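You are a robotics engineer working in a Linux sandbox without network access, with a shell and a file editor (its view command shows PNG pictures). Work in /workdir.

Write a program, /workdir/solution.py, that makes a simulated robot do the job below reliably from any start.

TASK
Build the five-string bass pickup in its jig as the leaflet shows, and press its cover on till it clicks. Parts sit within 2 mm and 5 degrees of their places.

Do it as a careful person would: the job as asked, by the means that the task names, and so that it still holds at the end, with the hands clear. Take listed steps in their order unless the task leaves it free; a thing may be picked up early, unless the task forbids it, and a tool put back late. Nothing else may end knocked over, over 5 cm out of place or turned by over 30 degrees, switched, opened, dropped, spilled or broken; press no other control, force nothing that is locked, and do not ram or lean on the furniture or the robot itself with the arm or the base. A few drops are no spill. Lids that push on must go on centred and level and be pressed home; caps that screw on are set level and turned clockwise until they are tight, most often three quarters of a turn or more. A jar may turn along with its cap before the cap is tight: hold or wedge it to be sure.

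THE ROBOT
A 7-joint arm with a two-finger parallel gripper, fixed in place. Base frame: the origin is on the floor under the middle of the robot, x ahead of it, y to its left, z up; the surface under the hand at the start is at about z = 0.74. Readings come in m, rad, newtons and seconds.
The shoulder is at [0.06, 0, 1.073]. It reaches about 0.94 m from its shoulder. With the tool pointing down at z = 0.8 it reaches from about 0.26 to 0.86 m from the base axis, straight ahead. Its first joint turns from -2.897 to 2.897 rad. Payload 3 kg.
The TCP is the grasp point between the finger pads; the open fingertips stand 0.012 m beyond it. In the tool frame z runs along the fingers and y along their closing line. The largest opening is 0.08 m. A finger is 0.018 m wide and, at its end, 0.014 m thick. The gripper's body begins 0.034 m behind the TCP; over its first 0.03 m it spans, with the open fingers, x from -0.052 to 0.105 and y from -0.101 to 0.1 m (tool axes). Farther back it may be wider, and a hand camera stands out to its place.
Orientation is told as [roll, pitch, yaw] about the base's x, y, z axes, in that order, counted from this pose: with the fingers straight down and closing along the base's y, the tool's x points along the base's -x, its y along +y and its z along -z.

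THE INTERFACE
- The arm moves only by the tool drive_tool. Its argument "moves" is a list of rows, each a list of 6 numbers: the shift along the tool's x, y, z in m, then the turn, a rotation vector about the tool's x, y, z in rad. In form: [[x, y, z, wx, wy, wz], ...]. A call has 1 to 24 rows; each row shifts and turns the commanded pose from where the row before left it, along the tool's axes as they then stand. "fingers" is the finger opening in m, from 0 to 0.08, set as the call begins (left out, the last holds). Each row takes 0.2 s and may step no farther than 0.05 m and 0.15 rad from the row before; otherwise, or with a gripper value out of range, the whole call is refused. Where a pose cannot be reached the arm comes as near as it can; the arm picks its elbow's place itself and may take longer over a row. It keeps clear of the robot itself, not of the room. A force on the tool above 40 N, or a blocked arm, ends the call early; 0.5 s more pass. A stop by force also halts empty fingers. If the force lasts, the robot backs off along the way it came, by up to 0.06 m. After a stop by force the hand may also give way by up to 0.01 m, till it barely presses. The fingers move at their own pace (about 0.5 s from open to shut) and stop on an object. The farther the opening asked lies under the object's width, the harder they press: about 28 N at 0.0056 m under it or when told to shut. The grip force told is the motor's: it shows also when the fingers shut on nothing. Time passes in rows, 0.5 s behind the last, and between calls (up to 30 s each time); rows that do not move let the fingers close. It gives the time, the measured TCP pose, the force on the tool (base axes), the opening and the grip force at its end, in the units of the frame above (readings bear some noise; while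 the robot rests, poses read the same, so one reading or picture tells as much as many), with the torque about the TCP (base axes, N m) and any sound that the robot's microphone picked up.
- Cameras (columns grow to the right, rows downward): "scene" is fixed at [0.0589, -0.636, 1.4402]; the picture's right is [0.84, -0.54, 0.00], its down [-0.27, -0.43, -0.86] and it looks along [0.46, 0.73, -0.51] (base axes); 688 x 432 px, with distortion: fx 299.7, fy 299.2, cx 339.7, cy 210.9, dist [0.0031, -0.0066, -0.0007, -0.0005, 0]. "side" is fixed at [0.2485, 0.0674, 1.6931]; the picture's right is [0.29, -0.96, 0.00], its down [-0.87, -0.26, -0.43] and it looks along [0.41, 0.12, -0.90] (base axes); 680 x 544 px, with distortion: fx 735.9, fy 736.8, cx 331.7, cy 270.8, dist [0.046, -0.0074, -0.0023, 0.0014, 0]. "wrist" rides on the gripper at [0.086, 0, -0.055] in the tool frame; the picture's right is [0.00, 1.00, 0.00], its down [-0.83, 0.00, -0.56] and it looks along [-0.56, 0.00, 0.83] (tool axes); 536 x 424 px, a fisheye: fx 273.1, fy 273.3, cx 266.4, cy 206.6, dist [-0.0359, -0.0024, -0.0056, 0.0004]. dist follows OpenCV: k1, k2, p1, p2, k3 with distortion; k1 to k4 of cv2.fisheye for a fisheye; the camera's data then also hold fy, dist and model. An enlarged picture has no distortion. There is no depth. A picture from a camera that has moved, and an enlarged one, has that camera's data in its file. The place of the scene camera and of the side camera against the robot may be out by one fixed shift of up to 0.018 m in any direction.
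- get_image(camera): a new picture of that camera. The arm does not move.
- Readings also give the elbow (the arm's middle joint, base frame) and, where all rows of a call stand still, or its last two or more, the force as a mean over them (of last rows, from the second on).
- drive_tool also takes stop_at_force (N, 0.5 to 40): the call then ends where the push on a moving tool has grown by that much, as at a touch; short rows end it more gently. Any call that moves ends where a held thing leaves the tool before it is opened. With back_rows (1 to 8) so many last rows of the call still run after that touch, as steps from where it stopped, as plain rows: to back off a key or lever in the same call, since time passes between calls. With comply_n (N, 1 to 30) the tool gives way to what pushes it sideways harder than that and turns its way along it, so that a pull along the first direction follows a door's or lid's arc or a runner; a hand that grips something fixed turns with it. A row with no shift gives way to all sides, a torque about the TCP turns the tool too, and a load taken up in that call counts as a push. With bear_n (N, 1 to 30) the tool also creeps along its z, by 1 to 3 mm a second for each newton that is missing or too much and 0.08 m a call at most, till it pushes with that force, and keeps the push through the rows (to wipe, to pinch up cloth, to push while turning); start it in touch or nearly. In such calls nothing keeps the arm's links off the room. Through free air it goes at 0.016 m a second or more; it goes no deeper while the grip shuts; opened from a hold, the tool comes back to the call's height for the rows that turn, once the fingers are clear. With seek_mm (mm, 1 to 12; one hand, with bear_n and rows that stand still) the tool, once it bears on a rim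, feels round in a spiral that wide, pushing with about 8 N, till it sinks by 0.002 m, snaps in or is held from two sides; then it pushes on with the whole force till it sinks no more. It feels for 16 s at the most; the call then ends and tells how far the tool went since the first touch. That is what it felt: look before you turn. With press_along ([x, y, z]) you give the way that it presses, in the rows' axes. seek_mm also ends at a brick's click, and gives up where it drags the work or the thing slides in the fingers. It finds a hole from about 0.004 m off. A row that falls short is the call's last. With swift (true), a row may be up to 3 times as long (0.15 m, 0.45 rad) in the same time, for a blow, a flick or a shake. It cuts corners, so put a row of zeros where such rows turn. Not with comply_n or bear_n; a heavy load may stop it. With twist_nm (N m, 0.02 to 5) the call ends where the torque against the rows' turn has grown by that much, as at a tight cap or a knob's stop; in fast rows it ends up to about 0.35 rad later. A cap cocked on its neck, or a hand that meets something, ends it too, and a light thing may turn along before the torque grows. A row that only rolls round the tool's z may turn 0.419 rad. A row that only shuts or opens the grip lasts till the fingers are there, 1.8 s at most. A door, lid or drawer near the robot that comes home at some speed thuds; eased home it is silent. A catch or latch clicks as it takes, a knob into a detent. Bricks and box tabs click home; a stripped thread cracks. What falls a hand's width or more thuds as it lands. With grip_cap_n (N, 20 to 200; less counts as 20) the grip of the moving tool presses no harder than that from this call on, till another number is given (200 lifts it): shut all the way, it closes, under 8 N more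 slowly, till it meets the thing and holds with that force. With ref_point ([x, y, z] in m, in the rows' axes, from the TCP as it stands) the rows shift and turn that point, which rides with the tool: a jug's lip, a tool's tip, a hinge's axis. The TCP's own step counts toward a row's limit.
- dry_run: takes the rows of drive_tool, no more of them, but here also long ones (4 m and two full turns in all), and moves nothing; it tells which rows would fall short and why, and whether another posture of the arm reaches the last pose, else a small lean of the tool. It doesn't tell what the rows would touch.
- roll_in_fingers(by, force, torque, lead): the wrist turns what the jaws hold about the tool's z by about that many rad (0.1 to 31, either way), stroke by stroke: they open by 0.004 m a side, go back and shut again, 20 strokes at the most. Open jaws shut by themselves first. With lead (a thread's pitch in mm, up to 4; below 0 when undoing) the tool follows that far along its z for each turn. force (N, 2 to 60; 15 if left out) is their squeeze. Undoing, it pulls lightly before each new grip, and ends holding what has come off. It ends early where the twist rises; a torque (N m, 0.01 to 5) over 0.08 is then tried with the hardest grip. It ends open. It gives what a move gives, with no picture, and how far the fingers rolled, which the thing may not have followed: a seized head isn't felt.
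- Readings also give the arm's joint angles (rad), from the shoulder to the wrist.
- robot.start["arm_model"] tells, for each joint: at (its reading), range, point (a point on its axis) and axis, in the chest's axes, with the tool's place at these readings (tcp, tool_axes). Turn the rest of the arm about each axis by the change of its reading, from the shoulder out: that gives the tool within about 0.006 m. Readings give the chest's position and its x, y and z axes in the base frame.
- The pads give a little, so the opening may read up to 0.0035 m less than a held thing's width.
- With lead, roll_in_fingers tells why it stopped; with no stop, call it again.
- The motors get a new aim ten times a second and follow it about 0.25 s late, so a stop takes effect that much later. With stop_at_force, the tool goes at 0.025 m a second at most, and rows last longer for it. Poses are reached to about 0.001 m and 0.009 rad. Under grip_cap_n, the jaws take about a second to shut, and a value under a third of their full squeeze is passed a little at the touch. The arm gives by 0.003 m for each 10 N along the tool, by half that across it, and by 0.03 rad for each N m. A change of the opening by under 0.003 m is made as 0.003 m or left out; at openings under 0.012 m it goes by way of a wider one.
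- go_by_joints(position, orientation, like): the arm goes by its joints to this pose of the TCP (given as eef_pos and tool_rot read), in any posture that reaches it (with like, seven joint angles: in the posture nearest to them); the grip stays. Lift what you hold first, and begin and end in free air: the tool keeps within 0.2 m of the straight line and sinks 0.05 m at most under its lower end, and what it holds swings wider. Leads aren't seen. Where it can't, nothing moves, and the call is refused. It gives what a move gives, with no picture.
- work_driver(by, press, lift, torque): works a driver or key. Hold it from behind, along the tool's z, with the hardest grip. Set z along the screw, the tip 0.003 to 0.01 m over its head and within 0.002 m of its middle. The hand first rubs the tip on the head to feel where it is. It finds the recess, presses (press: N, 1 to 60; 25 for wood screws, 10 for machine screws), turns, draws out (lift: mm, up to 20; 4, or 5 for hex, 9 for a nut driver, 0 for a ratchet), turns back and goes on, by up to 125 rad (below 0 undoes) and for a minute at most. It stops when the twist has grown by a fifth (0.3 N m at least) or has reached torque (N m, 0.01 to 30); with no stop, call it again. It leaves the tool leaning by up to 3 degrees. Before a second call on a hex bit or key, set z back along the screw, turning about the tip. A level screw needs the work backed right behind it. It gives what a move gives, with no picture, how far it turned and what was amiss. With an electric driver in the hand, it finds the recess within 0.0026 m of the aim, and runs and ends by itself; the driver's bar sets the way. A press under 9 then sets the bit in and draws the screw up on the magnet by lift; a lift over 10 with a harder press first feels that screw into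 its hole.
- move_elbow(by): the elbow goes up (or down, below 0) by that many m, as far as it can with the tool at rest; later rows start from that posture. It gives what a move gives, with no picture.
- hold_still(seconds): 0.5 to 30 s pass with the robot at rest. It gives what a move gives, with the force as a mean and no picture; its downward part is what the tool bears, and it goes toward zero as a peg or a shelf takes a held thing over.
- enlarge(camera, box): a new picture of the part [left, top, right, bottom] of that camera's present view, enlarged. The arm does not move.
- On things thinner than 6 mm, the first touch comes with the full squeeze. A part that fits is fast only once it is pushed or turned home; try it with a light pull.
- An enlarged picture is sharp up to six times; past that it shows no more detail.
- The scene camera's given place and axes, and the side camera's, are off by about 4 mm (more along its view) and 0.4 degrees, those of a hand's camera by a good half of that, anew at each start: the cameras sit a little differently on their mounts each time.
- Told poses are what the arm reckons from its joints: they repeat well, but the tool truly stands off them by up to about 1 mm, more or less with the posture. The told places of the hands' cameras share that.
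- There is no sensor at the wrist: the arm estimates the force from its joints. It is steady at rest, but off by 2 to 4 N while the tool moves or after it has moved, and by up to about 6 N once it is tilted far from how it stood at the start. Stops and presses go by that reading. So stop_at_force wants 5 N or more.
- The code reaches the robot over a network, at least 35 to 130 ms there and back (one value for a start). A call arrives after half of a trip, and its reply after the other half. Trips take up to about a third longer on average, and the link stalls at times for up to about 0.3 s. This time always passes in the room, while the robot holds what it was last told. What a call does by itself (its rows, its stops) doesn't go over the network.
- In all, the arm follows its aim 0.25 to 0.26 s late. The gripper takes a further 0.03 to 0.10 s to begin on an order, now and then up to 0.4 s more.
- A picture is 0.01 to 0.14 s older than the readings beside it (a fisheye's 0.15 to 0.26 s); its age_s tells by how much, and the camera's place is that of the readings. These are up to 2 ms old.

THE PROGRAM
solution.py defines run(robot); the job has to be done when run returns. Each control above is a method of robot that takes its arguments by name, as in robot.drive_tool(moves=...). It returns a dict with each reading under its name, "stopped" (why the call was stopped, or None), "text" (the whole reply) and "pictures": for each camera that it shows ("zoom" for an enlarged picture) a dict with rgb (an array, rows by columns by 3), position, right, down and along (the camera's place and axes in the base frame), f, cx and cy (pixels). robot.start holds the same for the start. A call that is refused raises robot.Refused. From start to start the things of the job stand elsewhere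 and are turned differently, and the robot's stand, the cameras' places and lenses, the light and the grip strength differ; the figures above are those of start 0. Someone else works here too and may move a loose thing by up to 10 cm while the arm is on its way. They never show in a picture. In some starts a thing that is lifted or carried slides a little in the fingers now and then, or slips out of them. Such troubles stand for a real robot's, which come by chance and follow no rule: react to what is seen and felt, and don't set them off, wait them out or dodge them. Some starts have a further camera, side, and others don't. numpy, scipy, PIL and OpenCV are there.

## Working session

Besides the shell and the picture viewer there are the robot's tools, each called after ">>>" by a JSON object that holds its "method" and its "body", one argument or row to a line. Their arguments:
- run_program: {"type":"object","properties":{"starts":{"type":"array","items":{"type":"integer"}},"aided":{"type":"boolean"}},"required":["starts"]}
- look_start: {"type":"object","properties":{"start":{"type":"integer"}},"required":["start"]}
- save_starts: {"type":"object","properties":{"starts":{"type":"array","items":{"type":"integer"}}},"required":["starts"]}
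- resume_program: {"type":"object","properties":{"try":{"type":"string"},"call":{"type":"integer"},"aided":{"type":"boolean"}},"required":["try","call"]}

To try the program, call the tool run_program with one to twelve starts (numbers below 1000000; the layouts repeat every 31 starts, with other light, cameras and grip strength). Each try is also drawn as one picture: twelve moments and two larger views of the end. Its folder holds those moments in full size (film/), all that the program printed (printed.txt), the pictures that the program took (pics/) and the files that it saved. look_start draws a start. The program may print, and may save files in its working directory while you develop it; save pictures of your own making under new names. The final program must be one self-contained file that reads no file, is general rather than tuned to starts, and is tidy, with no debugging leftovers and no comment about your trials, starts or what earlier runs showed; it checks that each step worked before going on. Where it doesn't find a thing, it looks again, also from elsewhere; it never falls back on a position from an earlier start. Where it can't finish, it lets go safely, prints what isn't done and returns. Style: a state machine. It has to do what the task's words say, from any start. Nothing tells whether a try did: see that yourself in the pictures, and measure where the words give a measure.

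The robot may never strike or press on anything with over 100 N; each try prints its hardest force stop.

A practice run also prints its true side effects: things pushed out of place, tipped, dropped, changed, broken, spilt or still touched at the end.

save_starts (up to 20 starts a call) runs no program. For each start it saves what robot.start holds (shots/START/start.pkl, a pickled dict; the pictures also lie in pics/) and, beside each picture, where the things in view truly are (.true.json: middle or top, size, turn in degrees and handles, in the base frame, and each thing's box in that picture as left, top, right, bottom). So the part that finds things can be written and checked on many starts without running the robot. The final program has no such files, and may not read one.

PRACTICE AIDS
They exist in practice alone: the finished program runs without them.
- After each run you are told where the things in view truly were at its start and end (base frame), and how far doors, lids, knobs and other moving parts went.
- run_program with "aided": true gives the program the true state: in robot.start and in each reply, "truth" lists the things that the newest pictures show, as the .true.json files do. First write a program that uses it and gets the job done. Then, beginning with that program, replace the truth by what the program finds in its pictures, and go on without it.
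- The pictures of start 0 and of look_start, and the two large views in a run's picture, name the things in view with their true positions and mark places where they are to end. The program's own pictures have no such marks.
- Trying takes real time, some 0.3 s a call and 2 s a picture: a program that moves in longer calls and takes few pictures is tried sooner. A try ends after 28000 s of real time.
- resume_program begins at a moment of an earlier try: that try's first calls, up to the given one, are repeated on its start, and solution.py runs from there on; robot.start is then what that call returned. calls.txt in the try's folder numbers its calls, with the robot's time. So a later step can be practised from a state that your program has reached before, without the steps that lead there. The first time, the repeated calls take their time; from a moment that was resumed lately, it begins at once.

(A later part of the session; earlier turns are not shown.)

View /workdir/runs/046_start286/film.png

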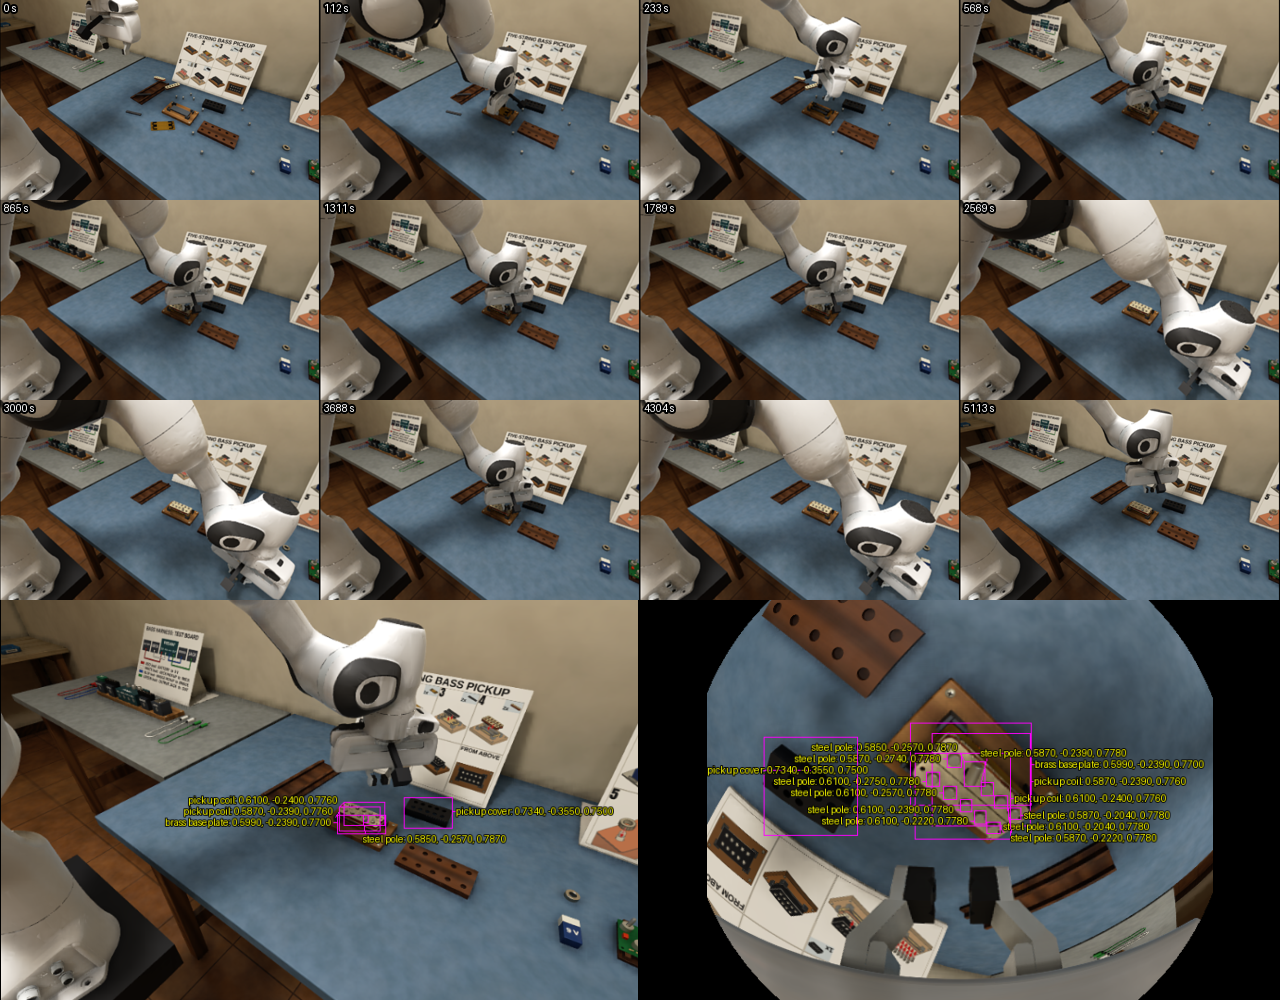

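```bash
cd /workdir && cat src/i_bench.py src/g_things.py; cat dev/t_pics.py
```

```text
# ---------------------------------------------------------------- what is known of the bench

class Bench:
    """The jig, the parts built into it, and all that lies round it."""

    def __init__(self, jig):
        self.jig, self.table = jig, jig[2, 3]
        self.frame = Thing("jig", jig, margin=1)
        self.leaflet, self.stands, self.loose = [], [], []
        self.built = {}
        self.empty_places = []
        self.tone = None

    def things(self, without=None):
        things = [self.frame, *self.leaflet, *self.stands, *self.built.values(), *self.loose]
        return [thing for thing in things if thing is not without]

    def ground(self, without=None):
        return Ground(self.jig, self.things(without))

    def near(self, point, without=None, distance=0.2):
        return [thing for thing in self.things(without) if norm(thing.middle - point) < distance]

    def free_seats(self, kind):
        return [index for index in range(len(SEATS[kind])) if (kind, index) not in self.built]

    def next_kind(self):
        return next((kind for kind in SEATS if self.free_seats(kind)), None)

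    def last_kind(self):
        return list(self.built.values())[-1].kind

    def build(self, kind, index):
        self.built[kind, index] = Thing(kind, self.jig @ SEATS[kind][index], margin=1, built=True)

    def off_seat(self, kind, index, T):
        """How far the middle line of a part's upper side lies beside its place, and how far above or below."""
        reach = 0 if kind == "pole" else SHAPES[kind].high[0]
        ends = np.array([(x, 0, SIDES[kind] * MM) for x in (-reach, reach)])
        found = apply(inverse(self.jig @ SEATS[kind][index]) @ T, ends)
        misses = found[found[:, 0].argsort()] - ends
        return norm(misses[:, :2]).max(), max(misses[:, 2], key=abs)

    def take_stock(self, views, along, before):
        """Finds afresh all that lies up to so far along the jig and before it."""
        def region(places):
            x, y = ((places - self.jig[:2, 3]) @ self.jig[:2, :2]).T
            return (np.abs(x) < along) & (-before < y) & (y < 0.24) & (norm(places - SHOULDER[:2]) < 0.92)

        leaflet = find_leaflet(views, self.jig)
        self.leaflet, self.stands, self.loose = [leaflet] if leaflet else self.leaflet, [], []
        bounds = apply(self.jig, [(x, y, 0) for x in (-along - 0.06, along + 0.06) for y in (-before - 0.03, 0.27)])
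        relief = Relief(views, bounds.min(axis=0), bounds.max(axis=0), self.table, blockers=blockers_of(self.leaflet))
        self.tone = tone = table_tone(views)
        for kind in ("tray", "holder"):
            self.stands += find_things(kind, 1, relief, tone, self.things(), region)
        for kind in ("plate", "cover", "coil", "magnet", "pole"):
            wanted = len(self.free_seats(kind))
            doubts = [place for other, place in self.empty_places if other == kind]
            found = find_things(kind, wanted + len(doubts), relief, tone, self.things(), region) if wanted else []
            self.loose += sorted(found, key=lambda thing: self.doubt_of(thing, doubts) - thing.merit)[:wanted]

    def doubt_of(self, thing, places):
        """What is taken off a thing's merit for the places near it at which a close look showed nothing."""
        reach = (100 if self.is_on_work(thing) else 8) * MM
        return sum(0.12 for place in places if norm(thing.middle - place) < reach)

    def search_near(self, part, views):
        """The part, if close views show it clearly within a few centimetres of where it was thought to be."""
        def region(places):
            return norm(places - part.middle[:2]) < 30 * MM

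        relief = Relief(views, part.middle - 0.1, part.middle + 0.1, self.table)
        found = find_things(part.kind, 1, relief, self.tone, self.things(without=part), region)
        return next((thing for thing in found if thing.agreement > 0.55), None)

    def is_at_seat(self, kind, index, T, views):
        """Whether a part that the views show at this pose is in its seat, or straight above it."""
        beside, above = self.off_seat(kind, index, T)
        is_there = shows_pole(views, self.jig @ SEATS[kind][index]) if kind == "pole" else above > -2 * MM
        return beside < 2.5 * MM and is_there

    def is_down(self, kind, index, T):
        return self.off_seat(kind, index, T)[1] < 1.2 * MM

    def sight_at_seat(self, kind, index, views):
        """The pose of the part that the views show in this seat or straight above it; None if they show none."""
        seat = self.jig @ SEATS[kind][index]
        steps = [(0, 0, z * MM, 0, 0, 0) for z in (0, 2.5, 5, 8, 12)]
        blockers = blockers_of(self.near(seat[:3, 3], without=self.built.get((kind, index)), distance=0.08))
        T, agreement = best_fit(kind, seat, views, spread_of(kind, 1.5 * MM, 0.05), 2 * MM, blockers, steps, 0.6)
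        return T if agreement > 0.3 and self.is_at_seat(kind, index, T, views) else None

    def note_poles_in_holes(self, views):
        """Counts poles as built that show in holes thought to be empty. Tells whether there were any."""
        views = views_of(views, self.frame.middle)
        free = self.free_seats("pole") if views and self.next_kind() == "pole" else []
        filled = [index for index in free if self.sight_at_seat("pole", index, views) is not None]
        for index in filled:
            self.build("pole", index)
        return bool(filled)

    def is_on_work(self, thing):
        """Whether a loose thing lies where the pickup is built."""
        points = apply(inverse(self.jig), thing.surface())
        return (np.abs(points[:, :2]) < [54 * MM, 27 * MM]).all(axis=1).any()

    def is_borne_out(self, thing):
        """Whether close views agree well enough with a thing.

        A pole's plain sides may fade into the table, whereas the work is full of round edges that mimic one."""
        if thing.kind == "pole":
            return thing.agreement > (0.55 if self.is_on_work(thing) else 0.3 if thing.on_table else 0.4)
        return thing.agreement > 0.4

    def uppermost(self, thing):
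        """The thing itself, or the loose thing that has to come off it first."""
        return next((other for other in self.loose if other is not thing and thing.bears(other)
                     and other.middle[2] > thing.middle[2]), thing)

    def seat_goals(self, kind):
        """The poses that the next part of this kind may take in the jig."""
        yaws = np.radians(range(0, 360, 15) if kind == "pole" else (0, 180))
        seat = self.jig @ SEATS[kind][self.free_seats(kind)[0]]
        return [seat @ turn(Z * yaw) for yaw in yaws]

    def table_goals(self, part, ground, attitudes):
        """Poses, in these attitudes, at which the part has room on the table for what is to be done next."""
        places = apply(self.jig, grid((-0.3, -0.24), (0.3, 0.12), 15 * MM) @ np.eye(2, 3))
        places = places[np.abs(norm((places - SHOULDER)[:, :2]) - 0.56) < 0.16]
        gaps = cv2.distanceTransform((ground.heights < self.table + MM).astype(np.uint8), cv2.DIST_L2, 3) * MM
        ample = (120 if part.kind == "pole" else 45) * MM
        goals = []
        for yaw in np.radians(range(0, 360, 30)):
            outline = apply(turn(Z * yaw) @ attitudes[0], part.shape.points[::10])
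            room = gaps[ground.cells((places[:, None] + outline).reshape(-1, 3))].reshape(len(places), -1).min(axis=1)
            best = np.argmax(np.minimum(room, ample) - 0.03 * norm(places - part.middle))
            spot = flat_pose(*places[best], yaw)
            there = Thing(part.kind, spot @ attitudes[0])
            if tipping_ways(there, ground) if is_on_its_side(there) else is_easy(part.kind, there.T, ground):
                goals += [(room[best], spot @ attitude) for attitude in attitudes]
        most = max((room for room, _ in goals), default=0)
        return [goal for room, goal in goals if room > min(0.7 * most, 35 * MM)]


# ---------------------------------------------------------------- close looks

def reaches_in(view, point, doubt):
    """How far (in pixels, pass by pass) edges are sought for a thing that may be off by doubt."""
    first = doubt * view.focal / norm(view.camera[:3, 3] - point)
    return np.geomspace(max(first, 4), 2, 4)


def spread_of(kind, doubt, angle):
    return np.r_[np.full(3, doubt), angle, angle, 0.001 if kind == "pole" else angle]


def best_fit(kind, guess, views, spread, doubt, blockers, steps=((0,) * 6,), enough=0.7):
    """The best fit that is reached from the guess or from some steps away from it."""
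    best = guess, 0.0
    for step in steps:
        start = nudged(guess, np.asarray(step, float))
        reaches = reaches_in(views[-1], guess[:3, 3], doubt)
        found = fit(SHAPES[kind], start, views, spread, reaches, blockers)
        best = found if found[1] > best[1] + 0.04 else best
        if best[1] > enough:
            break
    return best


def vantages(eye, point, ground, twists):
    """Tool poses from which the hand camera looks down on a point, the best first."""
    azimuth = np.arctan2(*(point - SHOULDER)[1::-1])
    for distance, pitch, twist in itertools.product((0.2, 0.28), (15, 0, -15, -28), twists):
        yaw = azimuth + np.radians(twist)
        stand = eye.stand_off(point, distance, yaw, apply(turn(Z * yaw), Y * np.radians(pitch)))
        if strain_of(stand) < np.inf and ground.hand_room(stand, 0.08) > 25 * MM:
            yield stand


def shows_pole(views, seat):
    """Whether a pole's end shows at this seat: it is as bright as the coil round it, and an empty hole is dark."""
    def lightness(points):
        pixels = [np.clip(view.project(apply(seat, points)), 0, view.size - 1).astype(int) for view in views]
        return np.median([view.tones[at[:, 1], at[:, 0]].mean(axis=1) for view, at in zip(views, pixels)])

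    end, coil = np.array([circle(0, 0, SIDES["coil"] + 2.5, 2), circle(0, 0, SIDES["coil"], 7.5)]) * MM
    return lightness(end) > lightness(coil) - 0.7


def seen_again(part, guess, views, bench):
    """The part as close views show it, near the guess."""
    others = bench.near(part.middle, without=part)
    reaches = reaches_in(views[0], part.middle, 3 * MM)
    best = None
    for x, y in ((0, 0), (4, 0), (-4, 0), (0, 4), (0, -4)):
        thing = fit_thing(part.kind, shift(x * MM, y * MM) @ guess, views, bench.table, others, reaches)
        best = thing if best is None or thing.agreement > best.agreement else best
        if best.agreement > 0.7:
            break
    return best


# ---------------------------------------------------------------- finding the things on the table

class Thing:
    """Something at a pose. The hand keeps the margin (in mm) away from its sides."""

    def __init__(self, kind, T, agreement=1.0, margin=2, on_table=False, built=False):
        self.kind, self.shape, self.T = kind, SHAPES[kind], T
        self.agreement, self.margin, self.on_table, self.built = agreement, margin, on_table, built
        self.middle = apply(T, self.shape.middle)
        self.corners = apply(T, self.shape.corners)
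        self.close_views = []
        self.presses, self.felt_home = 0, False

    @cached_property
    def height_map(self):
        """The first cell and the heights of its upper side, in cells of a millimetre."""
        low = np.floor(self.corners.min(axis=0)[:2] / MM).astype(int) - self.margin - 1
        high = np.ceil(self.corners.max(axis=0)[:2] / MM).astype(int) + self.margin + 1
        heights = self.shape.top(self.T, grid(low, high, 1) * MM).reshape(high[::-1] - low[::-1] + 1)
        disc = cv2.getStructuringElement(cv2.MORPH_ELLIPSE, (2 * self.margin + 1,) * 2)
        return low, cv2.dilate(heights.astype(np.float32), disc)

    @property
    def merit(self):
        return self.agreement + 0.15 * self.on_table

    def surface(self, step=2 * MM):
        return upper_side(self.shape, self.T, step)

    def overlap(self, other):
        """The share of this thing's underside that lies inside or under the other."""
        height = SIDES.get(self.kind, 12) * MM
        points = 2 * apply(self.T, Z * height / 2) - self.surface()
        allowance = 2 * MM if self.kind == "pole" and other.built else max(0.42 * height, 4 * MM)
        return (other.shape.top(other.T, points[:, :2]) > points[:, 2] + allowance).mean()

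    def bears(self, other):
        """Whether the other thing lies over this one."""
        points = self.surface()
        return (other.shape.top(other.T, points[:, :2]) > points[:, 2] + 2 * MM).sum() >= 4


# The ways in which each kind shows from above: its warmth (log red over blue) and lightness against
# the table, the share of its upper side that has this colour, and its attitudes (lift in mm, pitch
# and roll in degrees).
Look = namedtuple("Look", "warmth lightness share attitudes")
FLAT = [(0, 0, 0), (7, 0, 0), (14, 0, 0)]
LOOKS = {
    "tray": [Look((0.5, 1.3), (-1.3, 0.0), 0.4, FLAT[:1])],
    "holder": [Look((0.5, 1.3), (-1.3, 0.0), 0.4, FLAT[:1])],
    "plate": [Look((0.9, 2.5), (-1.0, 1.2), 0.4, FLAT + [(0, 10, 0), (0, -10, 0), (0, 0, 16), (0, 0, -16)])],
    "cover": [Look((0.15, 0.6), (-2.0, 0.0), 0.5, FLAT + [(0, 10, 0), (0, -10, 0)])],
    "coil": [Look((0.25, 0.9), (0.1, 1.5), 0.4, FLAT + [(0, 13, 0), (0, -13, 0), (3, 0, 20), (3, 0, -20)]),
             Look((1.1, 2.6), (-1.1, 0.6), 0.4, [(0, 0, 90), (7, 0, 90), (0, 10, 90), (0, -10, 90)])],
    "magnet": [Look((0.17, 0.42), (-1.0, 0.1), 0.6,
                    FLAT + [(0, 0, 90)] + [(0, pitch, 0) for pitch in (-25, -13, 13, 25)])],
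    "pole": [Look((0.05, 0.7), (0.0, 1.5), 0.45, FLAT),
             Look((0.1, 0.7), (-0.5, 1.5), 0.6, [(lift, 90, 0) for lift in (0, 7, 14)])],
}
LEAST_AGREEMENT = {"tray": 0.35, "holder": 0.4, "plate": 0.4, "cover": 0.45, "coil": 0.48, "magnet": 0.5, "pole": 0.42}
LEAFLET_SLOPE = np.radians(62)


def gap_between(a, b):
    return norm(a.surface(5 * MM)[:, None, :2] - b.surface(5 * MM)[:, :2]).min()


def blockers_of(things):
    return [(thing.shape, thing.T) for thing in things]


def table_tone(views):
    return np.median(np.vstack([view.tones[::8, ::8].reshape(-1, 3) for view in views]), axis=0)


def looks_like(look, tones):
    """Which tones (counted from the table's) suit the look."""
    warmth, lightness = tones[..., 0] - tones[..., 2], tones.mean(axis=-1)
    return ((look.warmth[0] < warmth) & (warmth < look.warmth[1])
            & (look.lightness[0] < lightness) & (lightness < look.lightness[1]))


def views_of(views, point, count=4):
    """The views that show a point best."""
    offsets = [np.abs(view.project(point) / view.size - 0.5).max() for view in views]
    return [views[i] for i in np.argsort(offsets)[:count] if offsets[i] < 0.5]


def canonical(kind, T):
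    """The same body, with the axes chosen among those that its symmetry allows.

    z points up; for a thing on its side y does, and for a lying pole y is level."""
    shape, axes = SHAPES[kind], T[:3, :3]
    if kind == "pole":
        axis = axes[:, 2] * (1 if axes[2, 2] >= 0 else -1)
        level = unit(np.cross(axis, X if axis[2] > 0.99 else Z))
        axes = np.c_[np.cross(level, axis), level, axis]
    elif kind in ("coil", "magnet") and axes[2, 1] + axes[2, 2] < 0:
        axes = axes * [1, -1, -1]
    return pose(apply(T, shape.middle), axes) @ shift(*-shape.middle)


def settle_on_table(shape, T, table):
    """The nearest pose in which the shape lies square on the table."""
    face = np.abs(T[2, :3]).argmax()
    up = T[:3, face] * np.sign(T[2, face])
    level = turn(unit(np.cross(up, Z)) * np.arccos(min(up[2], 1))) @ pose(axes=T[:3, :3])
    level = shift(*apply(T, shape.middle) - apply(level, shape.middle)) @ level
    return shift(z=table - apply(level, shape.corners)[:, 2].min()) @ level


def fit_thing(kind, guess, views, table, others, reaches=(5, 3, 2)):
    """Fits a thing freely, but takes it to lie square on the table if that suits the views nearly as well."""
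    shape, blockers = SHAPES[kind], blockers_of(others)
    tilt = 0.15 if abs(guess[2, 2]) < 0.9 else 0.01
    turns = np.array([tilt, tilt, 0.001] if kind == "pole" else [0.15, 0.05, 0.05])
    T, agreement = fit(shape, guess, views, np.r_[[3 * MM] * 3, turns], reaches, blockers)
    T = canonical(kind, T)
    square = settle_on_table(shape, T, table)
    if norm(apply(square, shape.corners) - apply(T, shape.corners)).max() < 10 * MM:
        upright = np.abs(square[2, :3])
        firm = np.r_[(3 - 2.7 * upright) * MM, 0.001 + turns * upright]
        square, square_agreement = fit(shape, square, views, firm, reaches, blockers)
        propped = heights_of(others, apply(T, shape.points)[:, :2], table).max() > table
        if square_agreement > (0.95 if propped else 0.75) * agreement:
            return Thing(kind, settle_on_table(shape, square, table), square_agreement, on_table=True)
    return Thing(kind, T, agreement)


def find_leaflet(views, jig):
    """The leaflet, which leans back behind the jig: found by the bright edge at its foot."""
    strip = apply(jig, [(x, y, 0) for x in (-0.45, 0.45) for y in (0.1, 0.4)])
    relief = Relief(views, strip.min(axis=0), strip.max(axis=0), jig[2, 3], levels=1)
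    lightness = np.clip((relief.tones - table_tone(views)).mean(axis=-1), 0, 0.6)
    places = apply(jig, grid((-0.18, 0.15), (0.18, 0.34), 2 * MM) @ np.eye(2, 3))
    foot = np.linspace(-0.21, 0.21, 85)[:, None] * X
    ends = np.outer([1, -1], np.linspace(0.213, 0.24, 10)).reshape(-1, 1) * X + 2 * MM * Y
    best, leaflet = 0.2, None
    for yaw in yaw_of(jig) + np.radians(np.arange(-12, 12.1, 0.5)):
        bands = [apply(turn(Z * yaw), foot + Y * side * MM) for side in (-5, -2, 2, 5)]
        scores = [-0.5, -0.5, 0.5, 0.5] @ np.array([relief.gather(lightness, b, places).mean(axis=1) for b in bands])
        scores -= 0.15 * relief.gather(lightness, apply(turn(Z * yaw), ends), places).mean(axis=1)
        if scores.max() > best:
            best = scores.max()
            leaflet = Thing("leaflet", flat_pose(*places[scores.argmax()], yaw) @ turn(X * LEAFLET_SLOPE), margin=6)
    return leaflet


def heights_of(things, places, table):
    """The height of what is uppermost over each place (x, y)."""
    heights = np.full(len(places), table)
    for thing in things:
        corners = thing.corners[:, :2]
        near = ((places >= corners.min(axis=0)) & (places <= corners.max(axis=0))).all(axis=1)
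        if near.any():
            heights[near] = np.maximum(heights[near], thing.shape.top(thing.T, places[near]))
    return heights


def supported(thing, known, table):
    """Whether the thing comes down to the table or to a known thing; it may lie on a thin unknown one."""
    corners = thing.corners
    lowest = corners[:, 2].min()
    below = heights_of(known, thing.surface()[:, :2], table).max()
    return table - 4 * MM < lowest < below + (4 if thing.kind == "pole" else 13) * MM


def colour_share(thing, look, views, tone, others):
    """The share of the thing's upper side, as far as it shows, that has the look's colour."""
    points = thing.surface(1 * MM if thing.kind == "pole" else 3 * MM)
    tones = []
    for view in views:
        pixels = view.project(points)
        columns, rows = pixels[view.inside(pixels) & ~view.hidden(points, blockers_of(others))].astype(int).T
        tones.append(view.tones[rows, columns] - tone)
    return looks_like(look, np.vstack(tones)).sum() / max(sum(map(len, tones)), len(points) / 2)


def guesses_of(kind, look, relief, tone, known, region):
    """Poses at which a thing with this look may lie, the likeliest first."""
    shape = SHAPES[kind]
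    places = relief.places(np.ones(relief.size[::-1], bool), 1)[:, :2]
    floor = heights_of(known, places, relief.table).reshape(relief.size[::-1]) - relief.table
    levels = np.arange(len(relief.shown))[:, None, None] * relief.LEVEL
    suits = np.array([looks_like(look, tones - tone) for tones in relief.tones])
    suits &= relief.shown & ((levels > floor + 3 * MM) | (floor < MM))
    attitudes = [resting(shape, *attitude) for attitude in look.attitudes]
    if kind in SEATS:
        tops = {round(SEATS[thing.kind][0][2, 3] / MM) + SIDES[thing.kind] for thing in known if thing.built}
        attitudes += [shift(z=top * MM) @ attitudes[0] for top in tops | {round(SEATS["plate"][0][2, 3] / MM)}]
    if kind == "pole":
        suits &= levels < cv2.dilate(floor, np.ones((5, 5))) + apply(attitudes[0], shape.corners)[:, 2].max() + 3 * MM
    mask = cv2.blur(suits[1:].any(axis=0).astype(np.float32), (5, 5) if kind == "pole" else (9, 9)) > 0.3
    places = relief.places(mask & region(places).reshape(mask.shape), 1 if kind == "pole" else 2)
    if kind != "pole":
        yaws, turns = range(0, 180, 4), [0.15, 0.08, 0.03] if len(attitudes) > 1 else [0, 0, 0.03]
    else:
        yaws, turns = ([0], [0, 0, 0]) if look.attitudes is FLAT else (range(0, 180, 15), [0.15, 0.05, 0])
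    for guess in scan(relief, shape, attitudes, places, np.radians(yaws), 8 * MM, suits):
        yield climb(relief, shape, guess, np.array([0.003, 0.002, 0.003, *turns]))


def find_things(kind, wanted, relief, tone, known, region):
    """Up to so many things of a kind, besides the known ones."""
    found = []
    for look in LOOKS[kind]:
        others = known + found
        if sum(thing.on_table or thing.agreement > 0.6 for thing in found) >= wanted:
            break
        for guess in itertools.islice(guesses_of(kind, look, relief, tone, others, region), 12 + 3 * wanted):
            views = views_of(relief.views, apply(guess, SHAPES[kind].middle))
            if not views:
                continue
            thing = fit_thing(kind, guess, views, relief.table, others)
            views = views_of(relief.views, thing.middle)
            if (views and thing.agreement > LEAST_AGREEMENT[kind] and supported(thing, known, relief.table)
                    and colour_share(thing, look, views, tone, others) > look.share
                    and all(thing.overlap(other) < 0.5 for other in known)):
                found = best_apart(found + [thing], relief.views)
    return found[:wanted]


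def best_apart(things, views):
    """The things by falling merit, without those that are another reading of a better one."""
    def same(a, b):
        view = views_of(views, a.middle, 1)[0]
        hulls = [cv2.convexHull(view.project(thing.corners).astype(np.float32)) for thing in (a, b)]
        return cv2.intersectConvexConvex(*hulls)[0] > 0.45 * min(map(cv2.contourArea, hulls))

    kept = []
    for thing in sorted(things, key=lambda thing: -thing.merit):
        if not any(same(thing, other) for other in kept):
            kept.append(thing)
    return kept
"""offline views from a run's pics/"""
exec(open('lib.py').read()); exec(open('dev/tools.py').read())
import sys,glob,json,os,re
def pics_of(d):
    fs=sorted(glob.glob(d+'/pics/*_zoom.json'),key=lambda f:int(os.path.basename(f).split('_')[0]))
    return fs
def pic(f):
    p=json.load(open(f)); p['rgb']=cv2.imread(f.replace('.json','.png'))[...,::-1].copy(); return p
class E: pass
def eye_of(d):
    e=E(); e.told_mount=pose([0.086,0,-0.055],np.array([[0,1,0],[-0.83,0,-0.56],[-0.56,0,0.83]]).T)
    return e
if __name__=='__main__':
    d=sys.argv[1]
    for f in pics_of(d)[int(sys.argv[2]):int(sys.argv[3]) or None]:
        p=json.load(open(f)); pos=np.array(p['position']); al=np.array(p['along']); hit=pos+al*(0.745-pos[2])/al[2]
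        print(os.path.basename(f),pos,'hit',hit[:2]*1e3,p['f'])
```

```bash
cd /workdir && ls runs/046_start306/pics | head -8; python dev/t_pics.py runs/046_start306 0 0 | awk '{print NR-1, $0}' | sed -n 20,140p | cut -c1-120
```

```text
000_scene.json
000_scene.png
000_side.json
000_side.png
000_wrist.json
000_wrist.png
002_zoom.json
002_zoom.png
19 050_zoom.json [ 0.65 -0.24  1.07] hit [ 747.47 -240.15] 549.7
20 052_zoom.json [ 0.6  -0.4   1.05] hit [ 745.2  -400.82] 549.7
21 055_zoom.json [ 0.51 -0.56  0.99] hit [ 745.42 -561.91] 549.7
22 060_zoom.json [ 0.49 -0.2   0.94] hit [ 541.81 -249.82] 1059.2
23 066_zoom.json [ 0.55 -0.31  0.94] hit [ 543.55 -242.87] 1144.1
24 071_zoom.json [ 0.45 -0.21  0.82] hit [ 530.47 -240.41] 801.3
25 090_zoom.json [0.55 0.05 0.94] hit [611.25  36.64] 827.4
26 095_zoom.json [0.52 0.04 0.83] hit [585.98  39.65] 596.9
27 105_zoom.json [ 0.6  -0.33  0.85] hit [ 598.51 -256.51] 462.1
28 107_zoom.json [ 0.6  -0.33  0.84] hit [ 599.21 -261.15] 474.8
29 120_zoom.json [ 0.55 -0.2   0.95] hit [ 599.48 -243.48] 499.9
30 125_zoom.json [ 0.61 -0.31  0.95] hit [ 600.53 -234.31] 591.4
31 130_zoom.json [ 0.49 -0.08  0.94] hit [ 547.85 -120.81] 1106.3
32 134_zoom.json [ 0.57 -0.18  0.94] hit [ 550.59 -113.64] 1050.8
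33 139_zoom.json [ 0.53 -0.18  0.85] hit [ 546.46 -114.44] 668.2
34 148_zoom.json [ 0.61 -0.27  0.88] hit [ 610.19 -242.42] 465.1
35 150_zoom.json [ 0.61 -0.27  0.87] hit [ 610.42 -243.02] 435.6
36 156_zoom.json [ 0.61 -0.27  0.87] hit [ 610.9  -244.12] 434.5
37 167_zoom.json [ 0.55 -0.19  0.95] hit [ 600.12 -243.75] 495.7
38 172_zoom.json [ 0.61 -0.3   0.95] hit [ 600.4  -234.79] 594.6
39 176_zoom.json [ 0.39 -0.19  0.93] hit [ 429.37 -241.11] 1151.5
40 181_zoom.json [ 0.35 -0.24  0.83] hit [ 402.16 -240.32] 815.3
41 189_zoom.json [ 0.59 -0.32  0.85] hit [ 586.19 -253.1 ] 502.9
42 191_zoom.json [ 0.59 -0.33  0.84] hit [ 587.61 -258.48] 526.7
43 201_zoom.json [ 0.55 -0.2   0.95] hit [ 599.71 -243.25] 499.9
44 205_zoom.json [ 0.61 -0.31  0.95] hit [ 600.4 -234.4] 591.7
45 210_zoom.json [ 0.52 -0.03  0.95] hit [579.46 -64.75] 913.5
46 214_zoom.json [ 0.61 -0.12  0.95] hit [577.45 -56.7 ] 884.1
47 218_zoom.json [ 0.47 -0.09  0.81] hit [559.68 -55.8 ] 814.1
48 230_zoom.json [0.34 0.08 1.07] hit [435.24  79.15] 549.7
49 233_zoom.json [ 0.34 -0.08  1.07] hit [435.46 -82.14] 549.7
50 235_zoom.json [ 0.34 -0.24  1.07] hit [ 437.57 -241.59] 549.7
51 237_zoom.json [ 0.34 -0.4   1.07] hit [ 435.68 -401.73] 549.7
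52 239_zoom.json [ 0.34 -0.56  1.07] hit [ 436.78 -561.13] 549.7
53 241_zoom.json [ 0.45 -0.56  1.05] hit [ 597.15 -561.73] 549.7
54 243_zoom.json [ 0.5  -0.4   1.07] hit [ 595.48 -401.56] 549.7
55 245_zoom.json [ 0.5  -0.24  1.07] hit [ 596.54 -241.83] 549.7
56 247_zoom.json [ 0.5  -0.08  1.07] hit [597.68 -80.52] 549.7
57 249_zoom.json [0.5  0.08 1.07] hit [595.95  78.75] 549.7
58 252_zoom.json [0.65 0.08 1.07] hit [746.19  79.41] 549.7
59 254_zoom.json [ 0.65 -0.08  1.07] hit [747.56 -82.7 ] 549.7
60 256_zoom.json [ 0.65 -0.24  1.07] hit [ 745.43 -240.96] 549.7
61 258_zoom.json [ 0.6  -0.4   1.05] hit [ 745.72 -401.  ] 549.7
62 260_zoom.json [ 0.51 -0.56  0.99] hit [ 743.87 -561.16] 549.7
63 265_zoom.json [ 0.69 -0.04  0.95] hit [755.52 -72.79] 967.2
64 269_zoom.json [ 0.78 -0.13  0.95] hit [751.14 -61.91] 883.3
65 273_zoom.json [ 0.77 -0.15  0.85] hit [756.73 -83.97] 627.8
66 288_zoom.json [0.34 0.08 1.07] hit [436.72  79.27] 549.7
67 291_zoom.json [ 0.34 -0.08  1.07] hit [436.15 -81.32] 549.7
68 293_zoom.json [ 0.34 -0.24  1.07] hit [ 436.32 -241.96] 549.7
69 295_zoom.json [ 0.34 -0.4   1.07] hit [ 436.53 -401.66] 549.7
70 297_zoom.json [ 0.34 -0.56  1.07] hit [ 437.02 -561.09] 549.7
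71 299_zoom.json [ 0.45 -0.56  1.05] hit [ 595.98 -562.04] 549.7
72 301_zoom.json [ 0.5  -0.4   1.07] hit [ 598.86 -400.1 ] 549.7
73 303_zoom.json [ 0.5  -0.24  1.07] hit [ 594.25 -242.  ] 549.7
74 305_zoom.json [ 0.5  -0.08  1.07] hit [597.66 -81.39] 549.7
75 307_zoom.json [0.5  0.08 1.07] hit [597.46  79.18] 549.7
76 309_zoom.json [0.65 0.08 1.07] hit [745.66  79.02] 549.7
77 311_zoom.json [ 0.65 -0.08  1.07] hit [746.59 -80.78] 549.7
78 314_zoom.json [ 0.65 -0.24  1.07] hit [ 745.95 -242.24] 549.7
79 316_zoom.json [ 0.6  -0.4   1.05] hit [ 745.9  -401.37] 549.7
80 318_zoom.json [ 0.51 -0.56  0.99] hit [ 745.27 -562.44] 549.7
81 323_zoom.json [ 0.63 -0.18  0.94] hit [ 684.14 -224.63] 873.3
82 327_zoom.json [ 0.67 -0.27  0.83] hit [ 686.52 -217.93] 475.9
83 335_zoom.json [ 0.61 -0.29  0.86] hit [ 610.26 -215.28] 346.6
84 337_zoom.json [ 0.61 -0.29  0.85] hit [ 609.9  -219.55] 339.8
85 349_zoom.json [ 0.55 -0.2   0.95] hit [ 600.16 -243.41] 496.6
86 353_zoom.json [ 0.61 -0.31  0.95] hit [ 600.46 -235.48] 591.7
87 358_zoom.json [ 0.52 -0.03  0.94] hit [578.46 -63.95] 913.5
88 362_zoom.json [ 0.61 -0.12  0.94] hit [578.98 -58.34] 879.0
89 366_zoom.json [ 0.58 -0.15  0.85] hit [577.04 -75.65] 548.9
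90 375_zoom.json [0.34 0.08 1.07] hit [437.5   79.19] 549.7
91 377_zoom.json [ 0.34 -0.08  1.07] hit [435.65 -81.43] 549.7
92 379_zoom.json [ 0.34 -0.24  1.07] hit [ 436.9  -242.61] 549.7
93 381_zoom.json [ 0.34 -0.4   1.07] hit [ 437.59 -401.7 ] 549.7
94 383_zoom.json [ 0.34 -0.56  1.07] hit [ 436.04 -559.96] 549.7
95 385_zoom.json [ 0.45 -0.56  1.05] hit [ 597.41 -562.3 ] 549.7
96 387_zoom.json [ 0.5  -0.4   1.07] hit [ 596.42 -401.26] 549.7
97 389_zoom.json [ 0.5  -0.24  1.07] hit [ 596.17 -241.23] 549.7
98 391_zoom.json [ 0.5  -0.08  1.07] hit [596.08 -81.36] 549.7
99 393_zoom.json [0.5  0.08 1.07] hit [597.41  78.73] 549.7
100 395_zoom.json [0.65 0.08 1.07] hit [747.22  78.11] 549.7
101 397_zoom.json [ 0.65 -0.08  1.07] hit [745.96 -80.69] 549.7
102 400_zoom.json [ 0.65 -0.24  1.07] hit [ 746.96 -241.49] 549.7
103 402_zoom.json [ 0.6  -0.4   1.05] hit [ 746.29 -400.06] 549.7
104 404_zoom.json [ 0.51 -0.56  0.99] hit [ 742.81 -561.93] 549.7
105 408_zoom.json [ 0.48 -0.03  0.94] hit [537.94 -63.24] 913.5
106 413_zoom.json [ 0.56 -0.12  0.94] hit [538.74 -58.1 ] 873.3
107 417_zoom.json [ 0.43 -0.06  0.84] hit [496.4  -60.47] 710.3
108 424_zoom.json [ 0.59 -0.34  0.86] hit [ 586.69 -260.15] 511.6
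109 426_zoom.json [ 0.59 -0.34  0.85] hit [ 586.46 -263.76] 534.1
110 436_zoom.json [ 0.55 -0.2   0.95] hit [ 600.12 -243.52] 496.6
111 440_zoom.json [ 0.61 -0.31  0.95] hit [ 600.57 -235.19] 591.4
112 444_zoom.json [ 0.46 -0.15  0.94] hit [ 503.85 -195.72] 1797.9
113 448_zoom.json [ 0.42 -0.22  0.84] hit [ 482.14 -199.68] 1725.4
114 457_zoom.json [ 0.54 -0.25  0.87] hit [ 608.5  -205.15] 371.7
115 459_zoom.json [ 0.54 -0.25  0.86] hit [ 604.84 -206.94] 349.8
116 468_zoom.json [ 0.63 -0.13  0.94] hit [ 685.9  -168.41] 1800.9
117 472_zoom.json [ 0.61 -0.21  0.84] hit [ 666.44 -178.33] 1728.2
118 481_zoom.json [ 0.57 -0.3   0.87] hit [ 608.84 -223.23] 379.9
119 483_zoom.json [ 0.57 -0.3   0.86] hit [ 607.72 -227.81] 379.3
120 492_zoom.json [ 0.45 -0.25  0.94] hit [ 491.25 -300.32] 1800.9
121 496_zoom.json [ 0.41 -0.32  0.84] hit [ 469.62 -305.12] 1728.2
122 505_zoom.json [ 0.59 -0.32  0.87] hit [ 609.8  -240.51] 537.8
123 507_zoom.json [ 0.59 -0.32  0.86] hit [ 608.94 -243.85] 538.1
124 515_zoom.json [ 0.6  -0.32  0.94] hit [ 644.48 -373.65] 1797.9
125 519_zoom.json [ 0.56 -0.39  0.84] hit [ 623.53 -377.61] 1728.2
126 528_zoom.json [ 0.57 -0.33  0.87] hit [ 608.91 -257.47] 565.4
127 530_zoom.json [ 0.57 -0.33  0.86] hit [ 607.57 -262.44] 539.8
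128 538_zoom.json [ 0.56 -0.36  0.95] hit [ 601.63 -414.74] 1797.9
129 542_zoom.json [ 0.6  -0.48  0.95] hit [ 605.03 -406.62] 1797.9
130 546_zoom.json [ 0.52 -0.43  0.84] hit [ 584.08 -414.56] 1728.2
131 556_zoom.json [ 0.59 -0.36  0.87] hit [ 610.37 -275.98] 718.4
132 558_zoom.json [ 0.59 -0.36  0.86] hit [ 609.42 -279.2 ] 705.6
133 567_zoom.json [ 0.43 -0.31  0.94] hit [ 461.5  -372.05] 1797.9
134 571_zoom.json [ 0.38 -0.37  0.84] hit [ 439.29 -370.1 ] 1719.8
135 579_zoom.json [ 0.51 -0.25  0.87] hit [ 585.55 -205.59] 428.4
136 581_zoom.json [ 0.5  -0.23  0.86] hit [ 580.14 -205.79] 413.5
137 586_zoom.json [ 0.5  -0.23  0.86] hit [ 580.74 -206.3 ] 417.8
138 590_zoom.json [ 0.5  -0.23  0.86] hit [ 581.16 -206.89] 415.1
139 595_zoom.json [ 0.5  -0.23  0.86] hit [ 581.04 -205.98] 412.2
```

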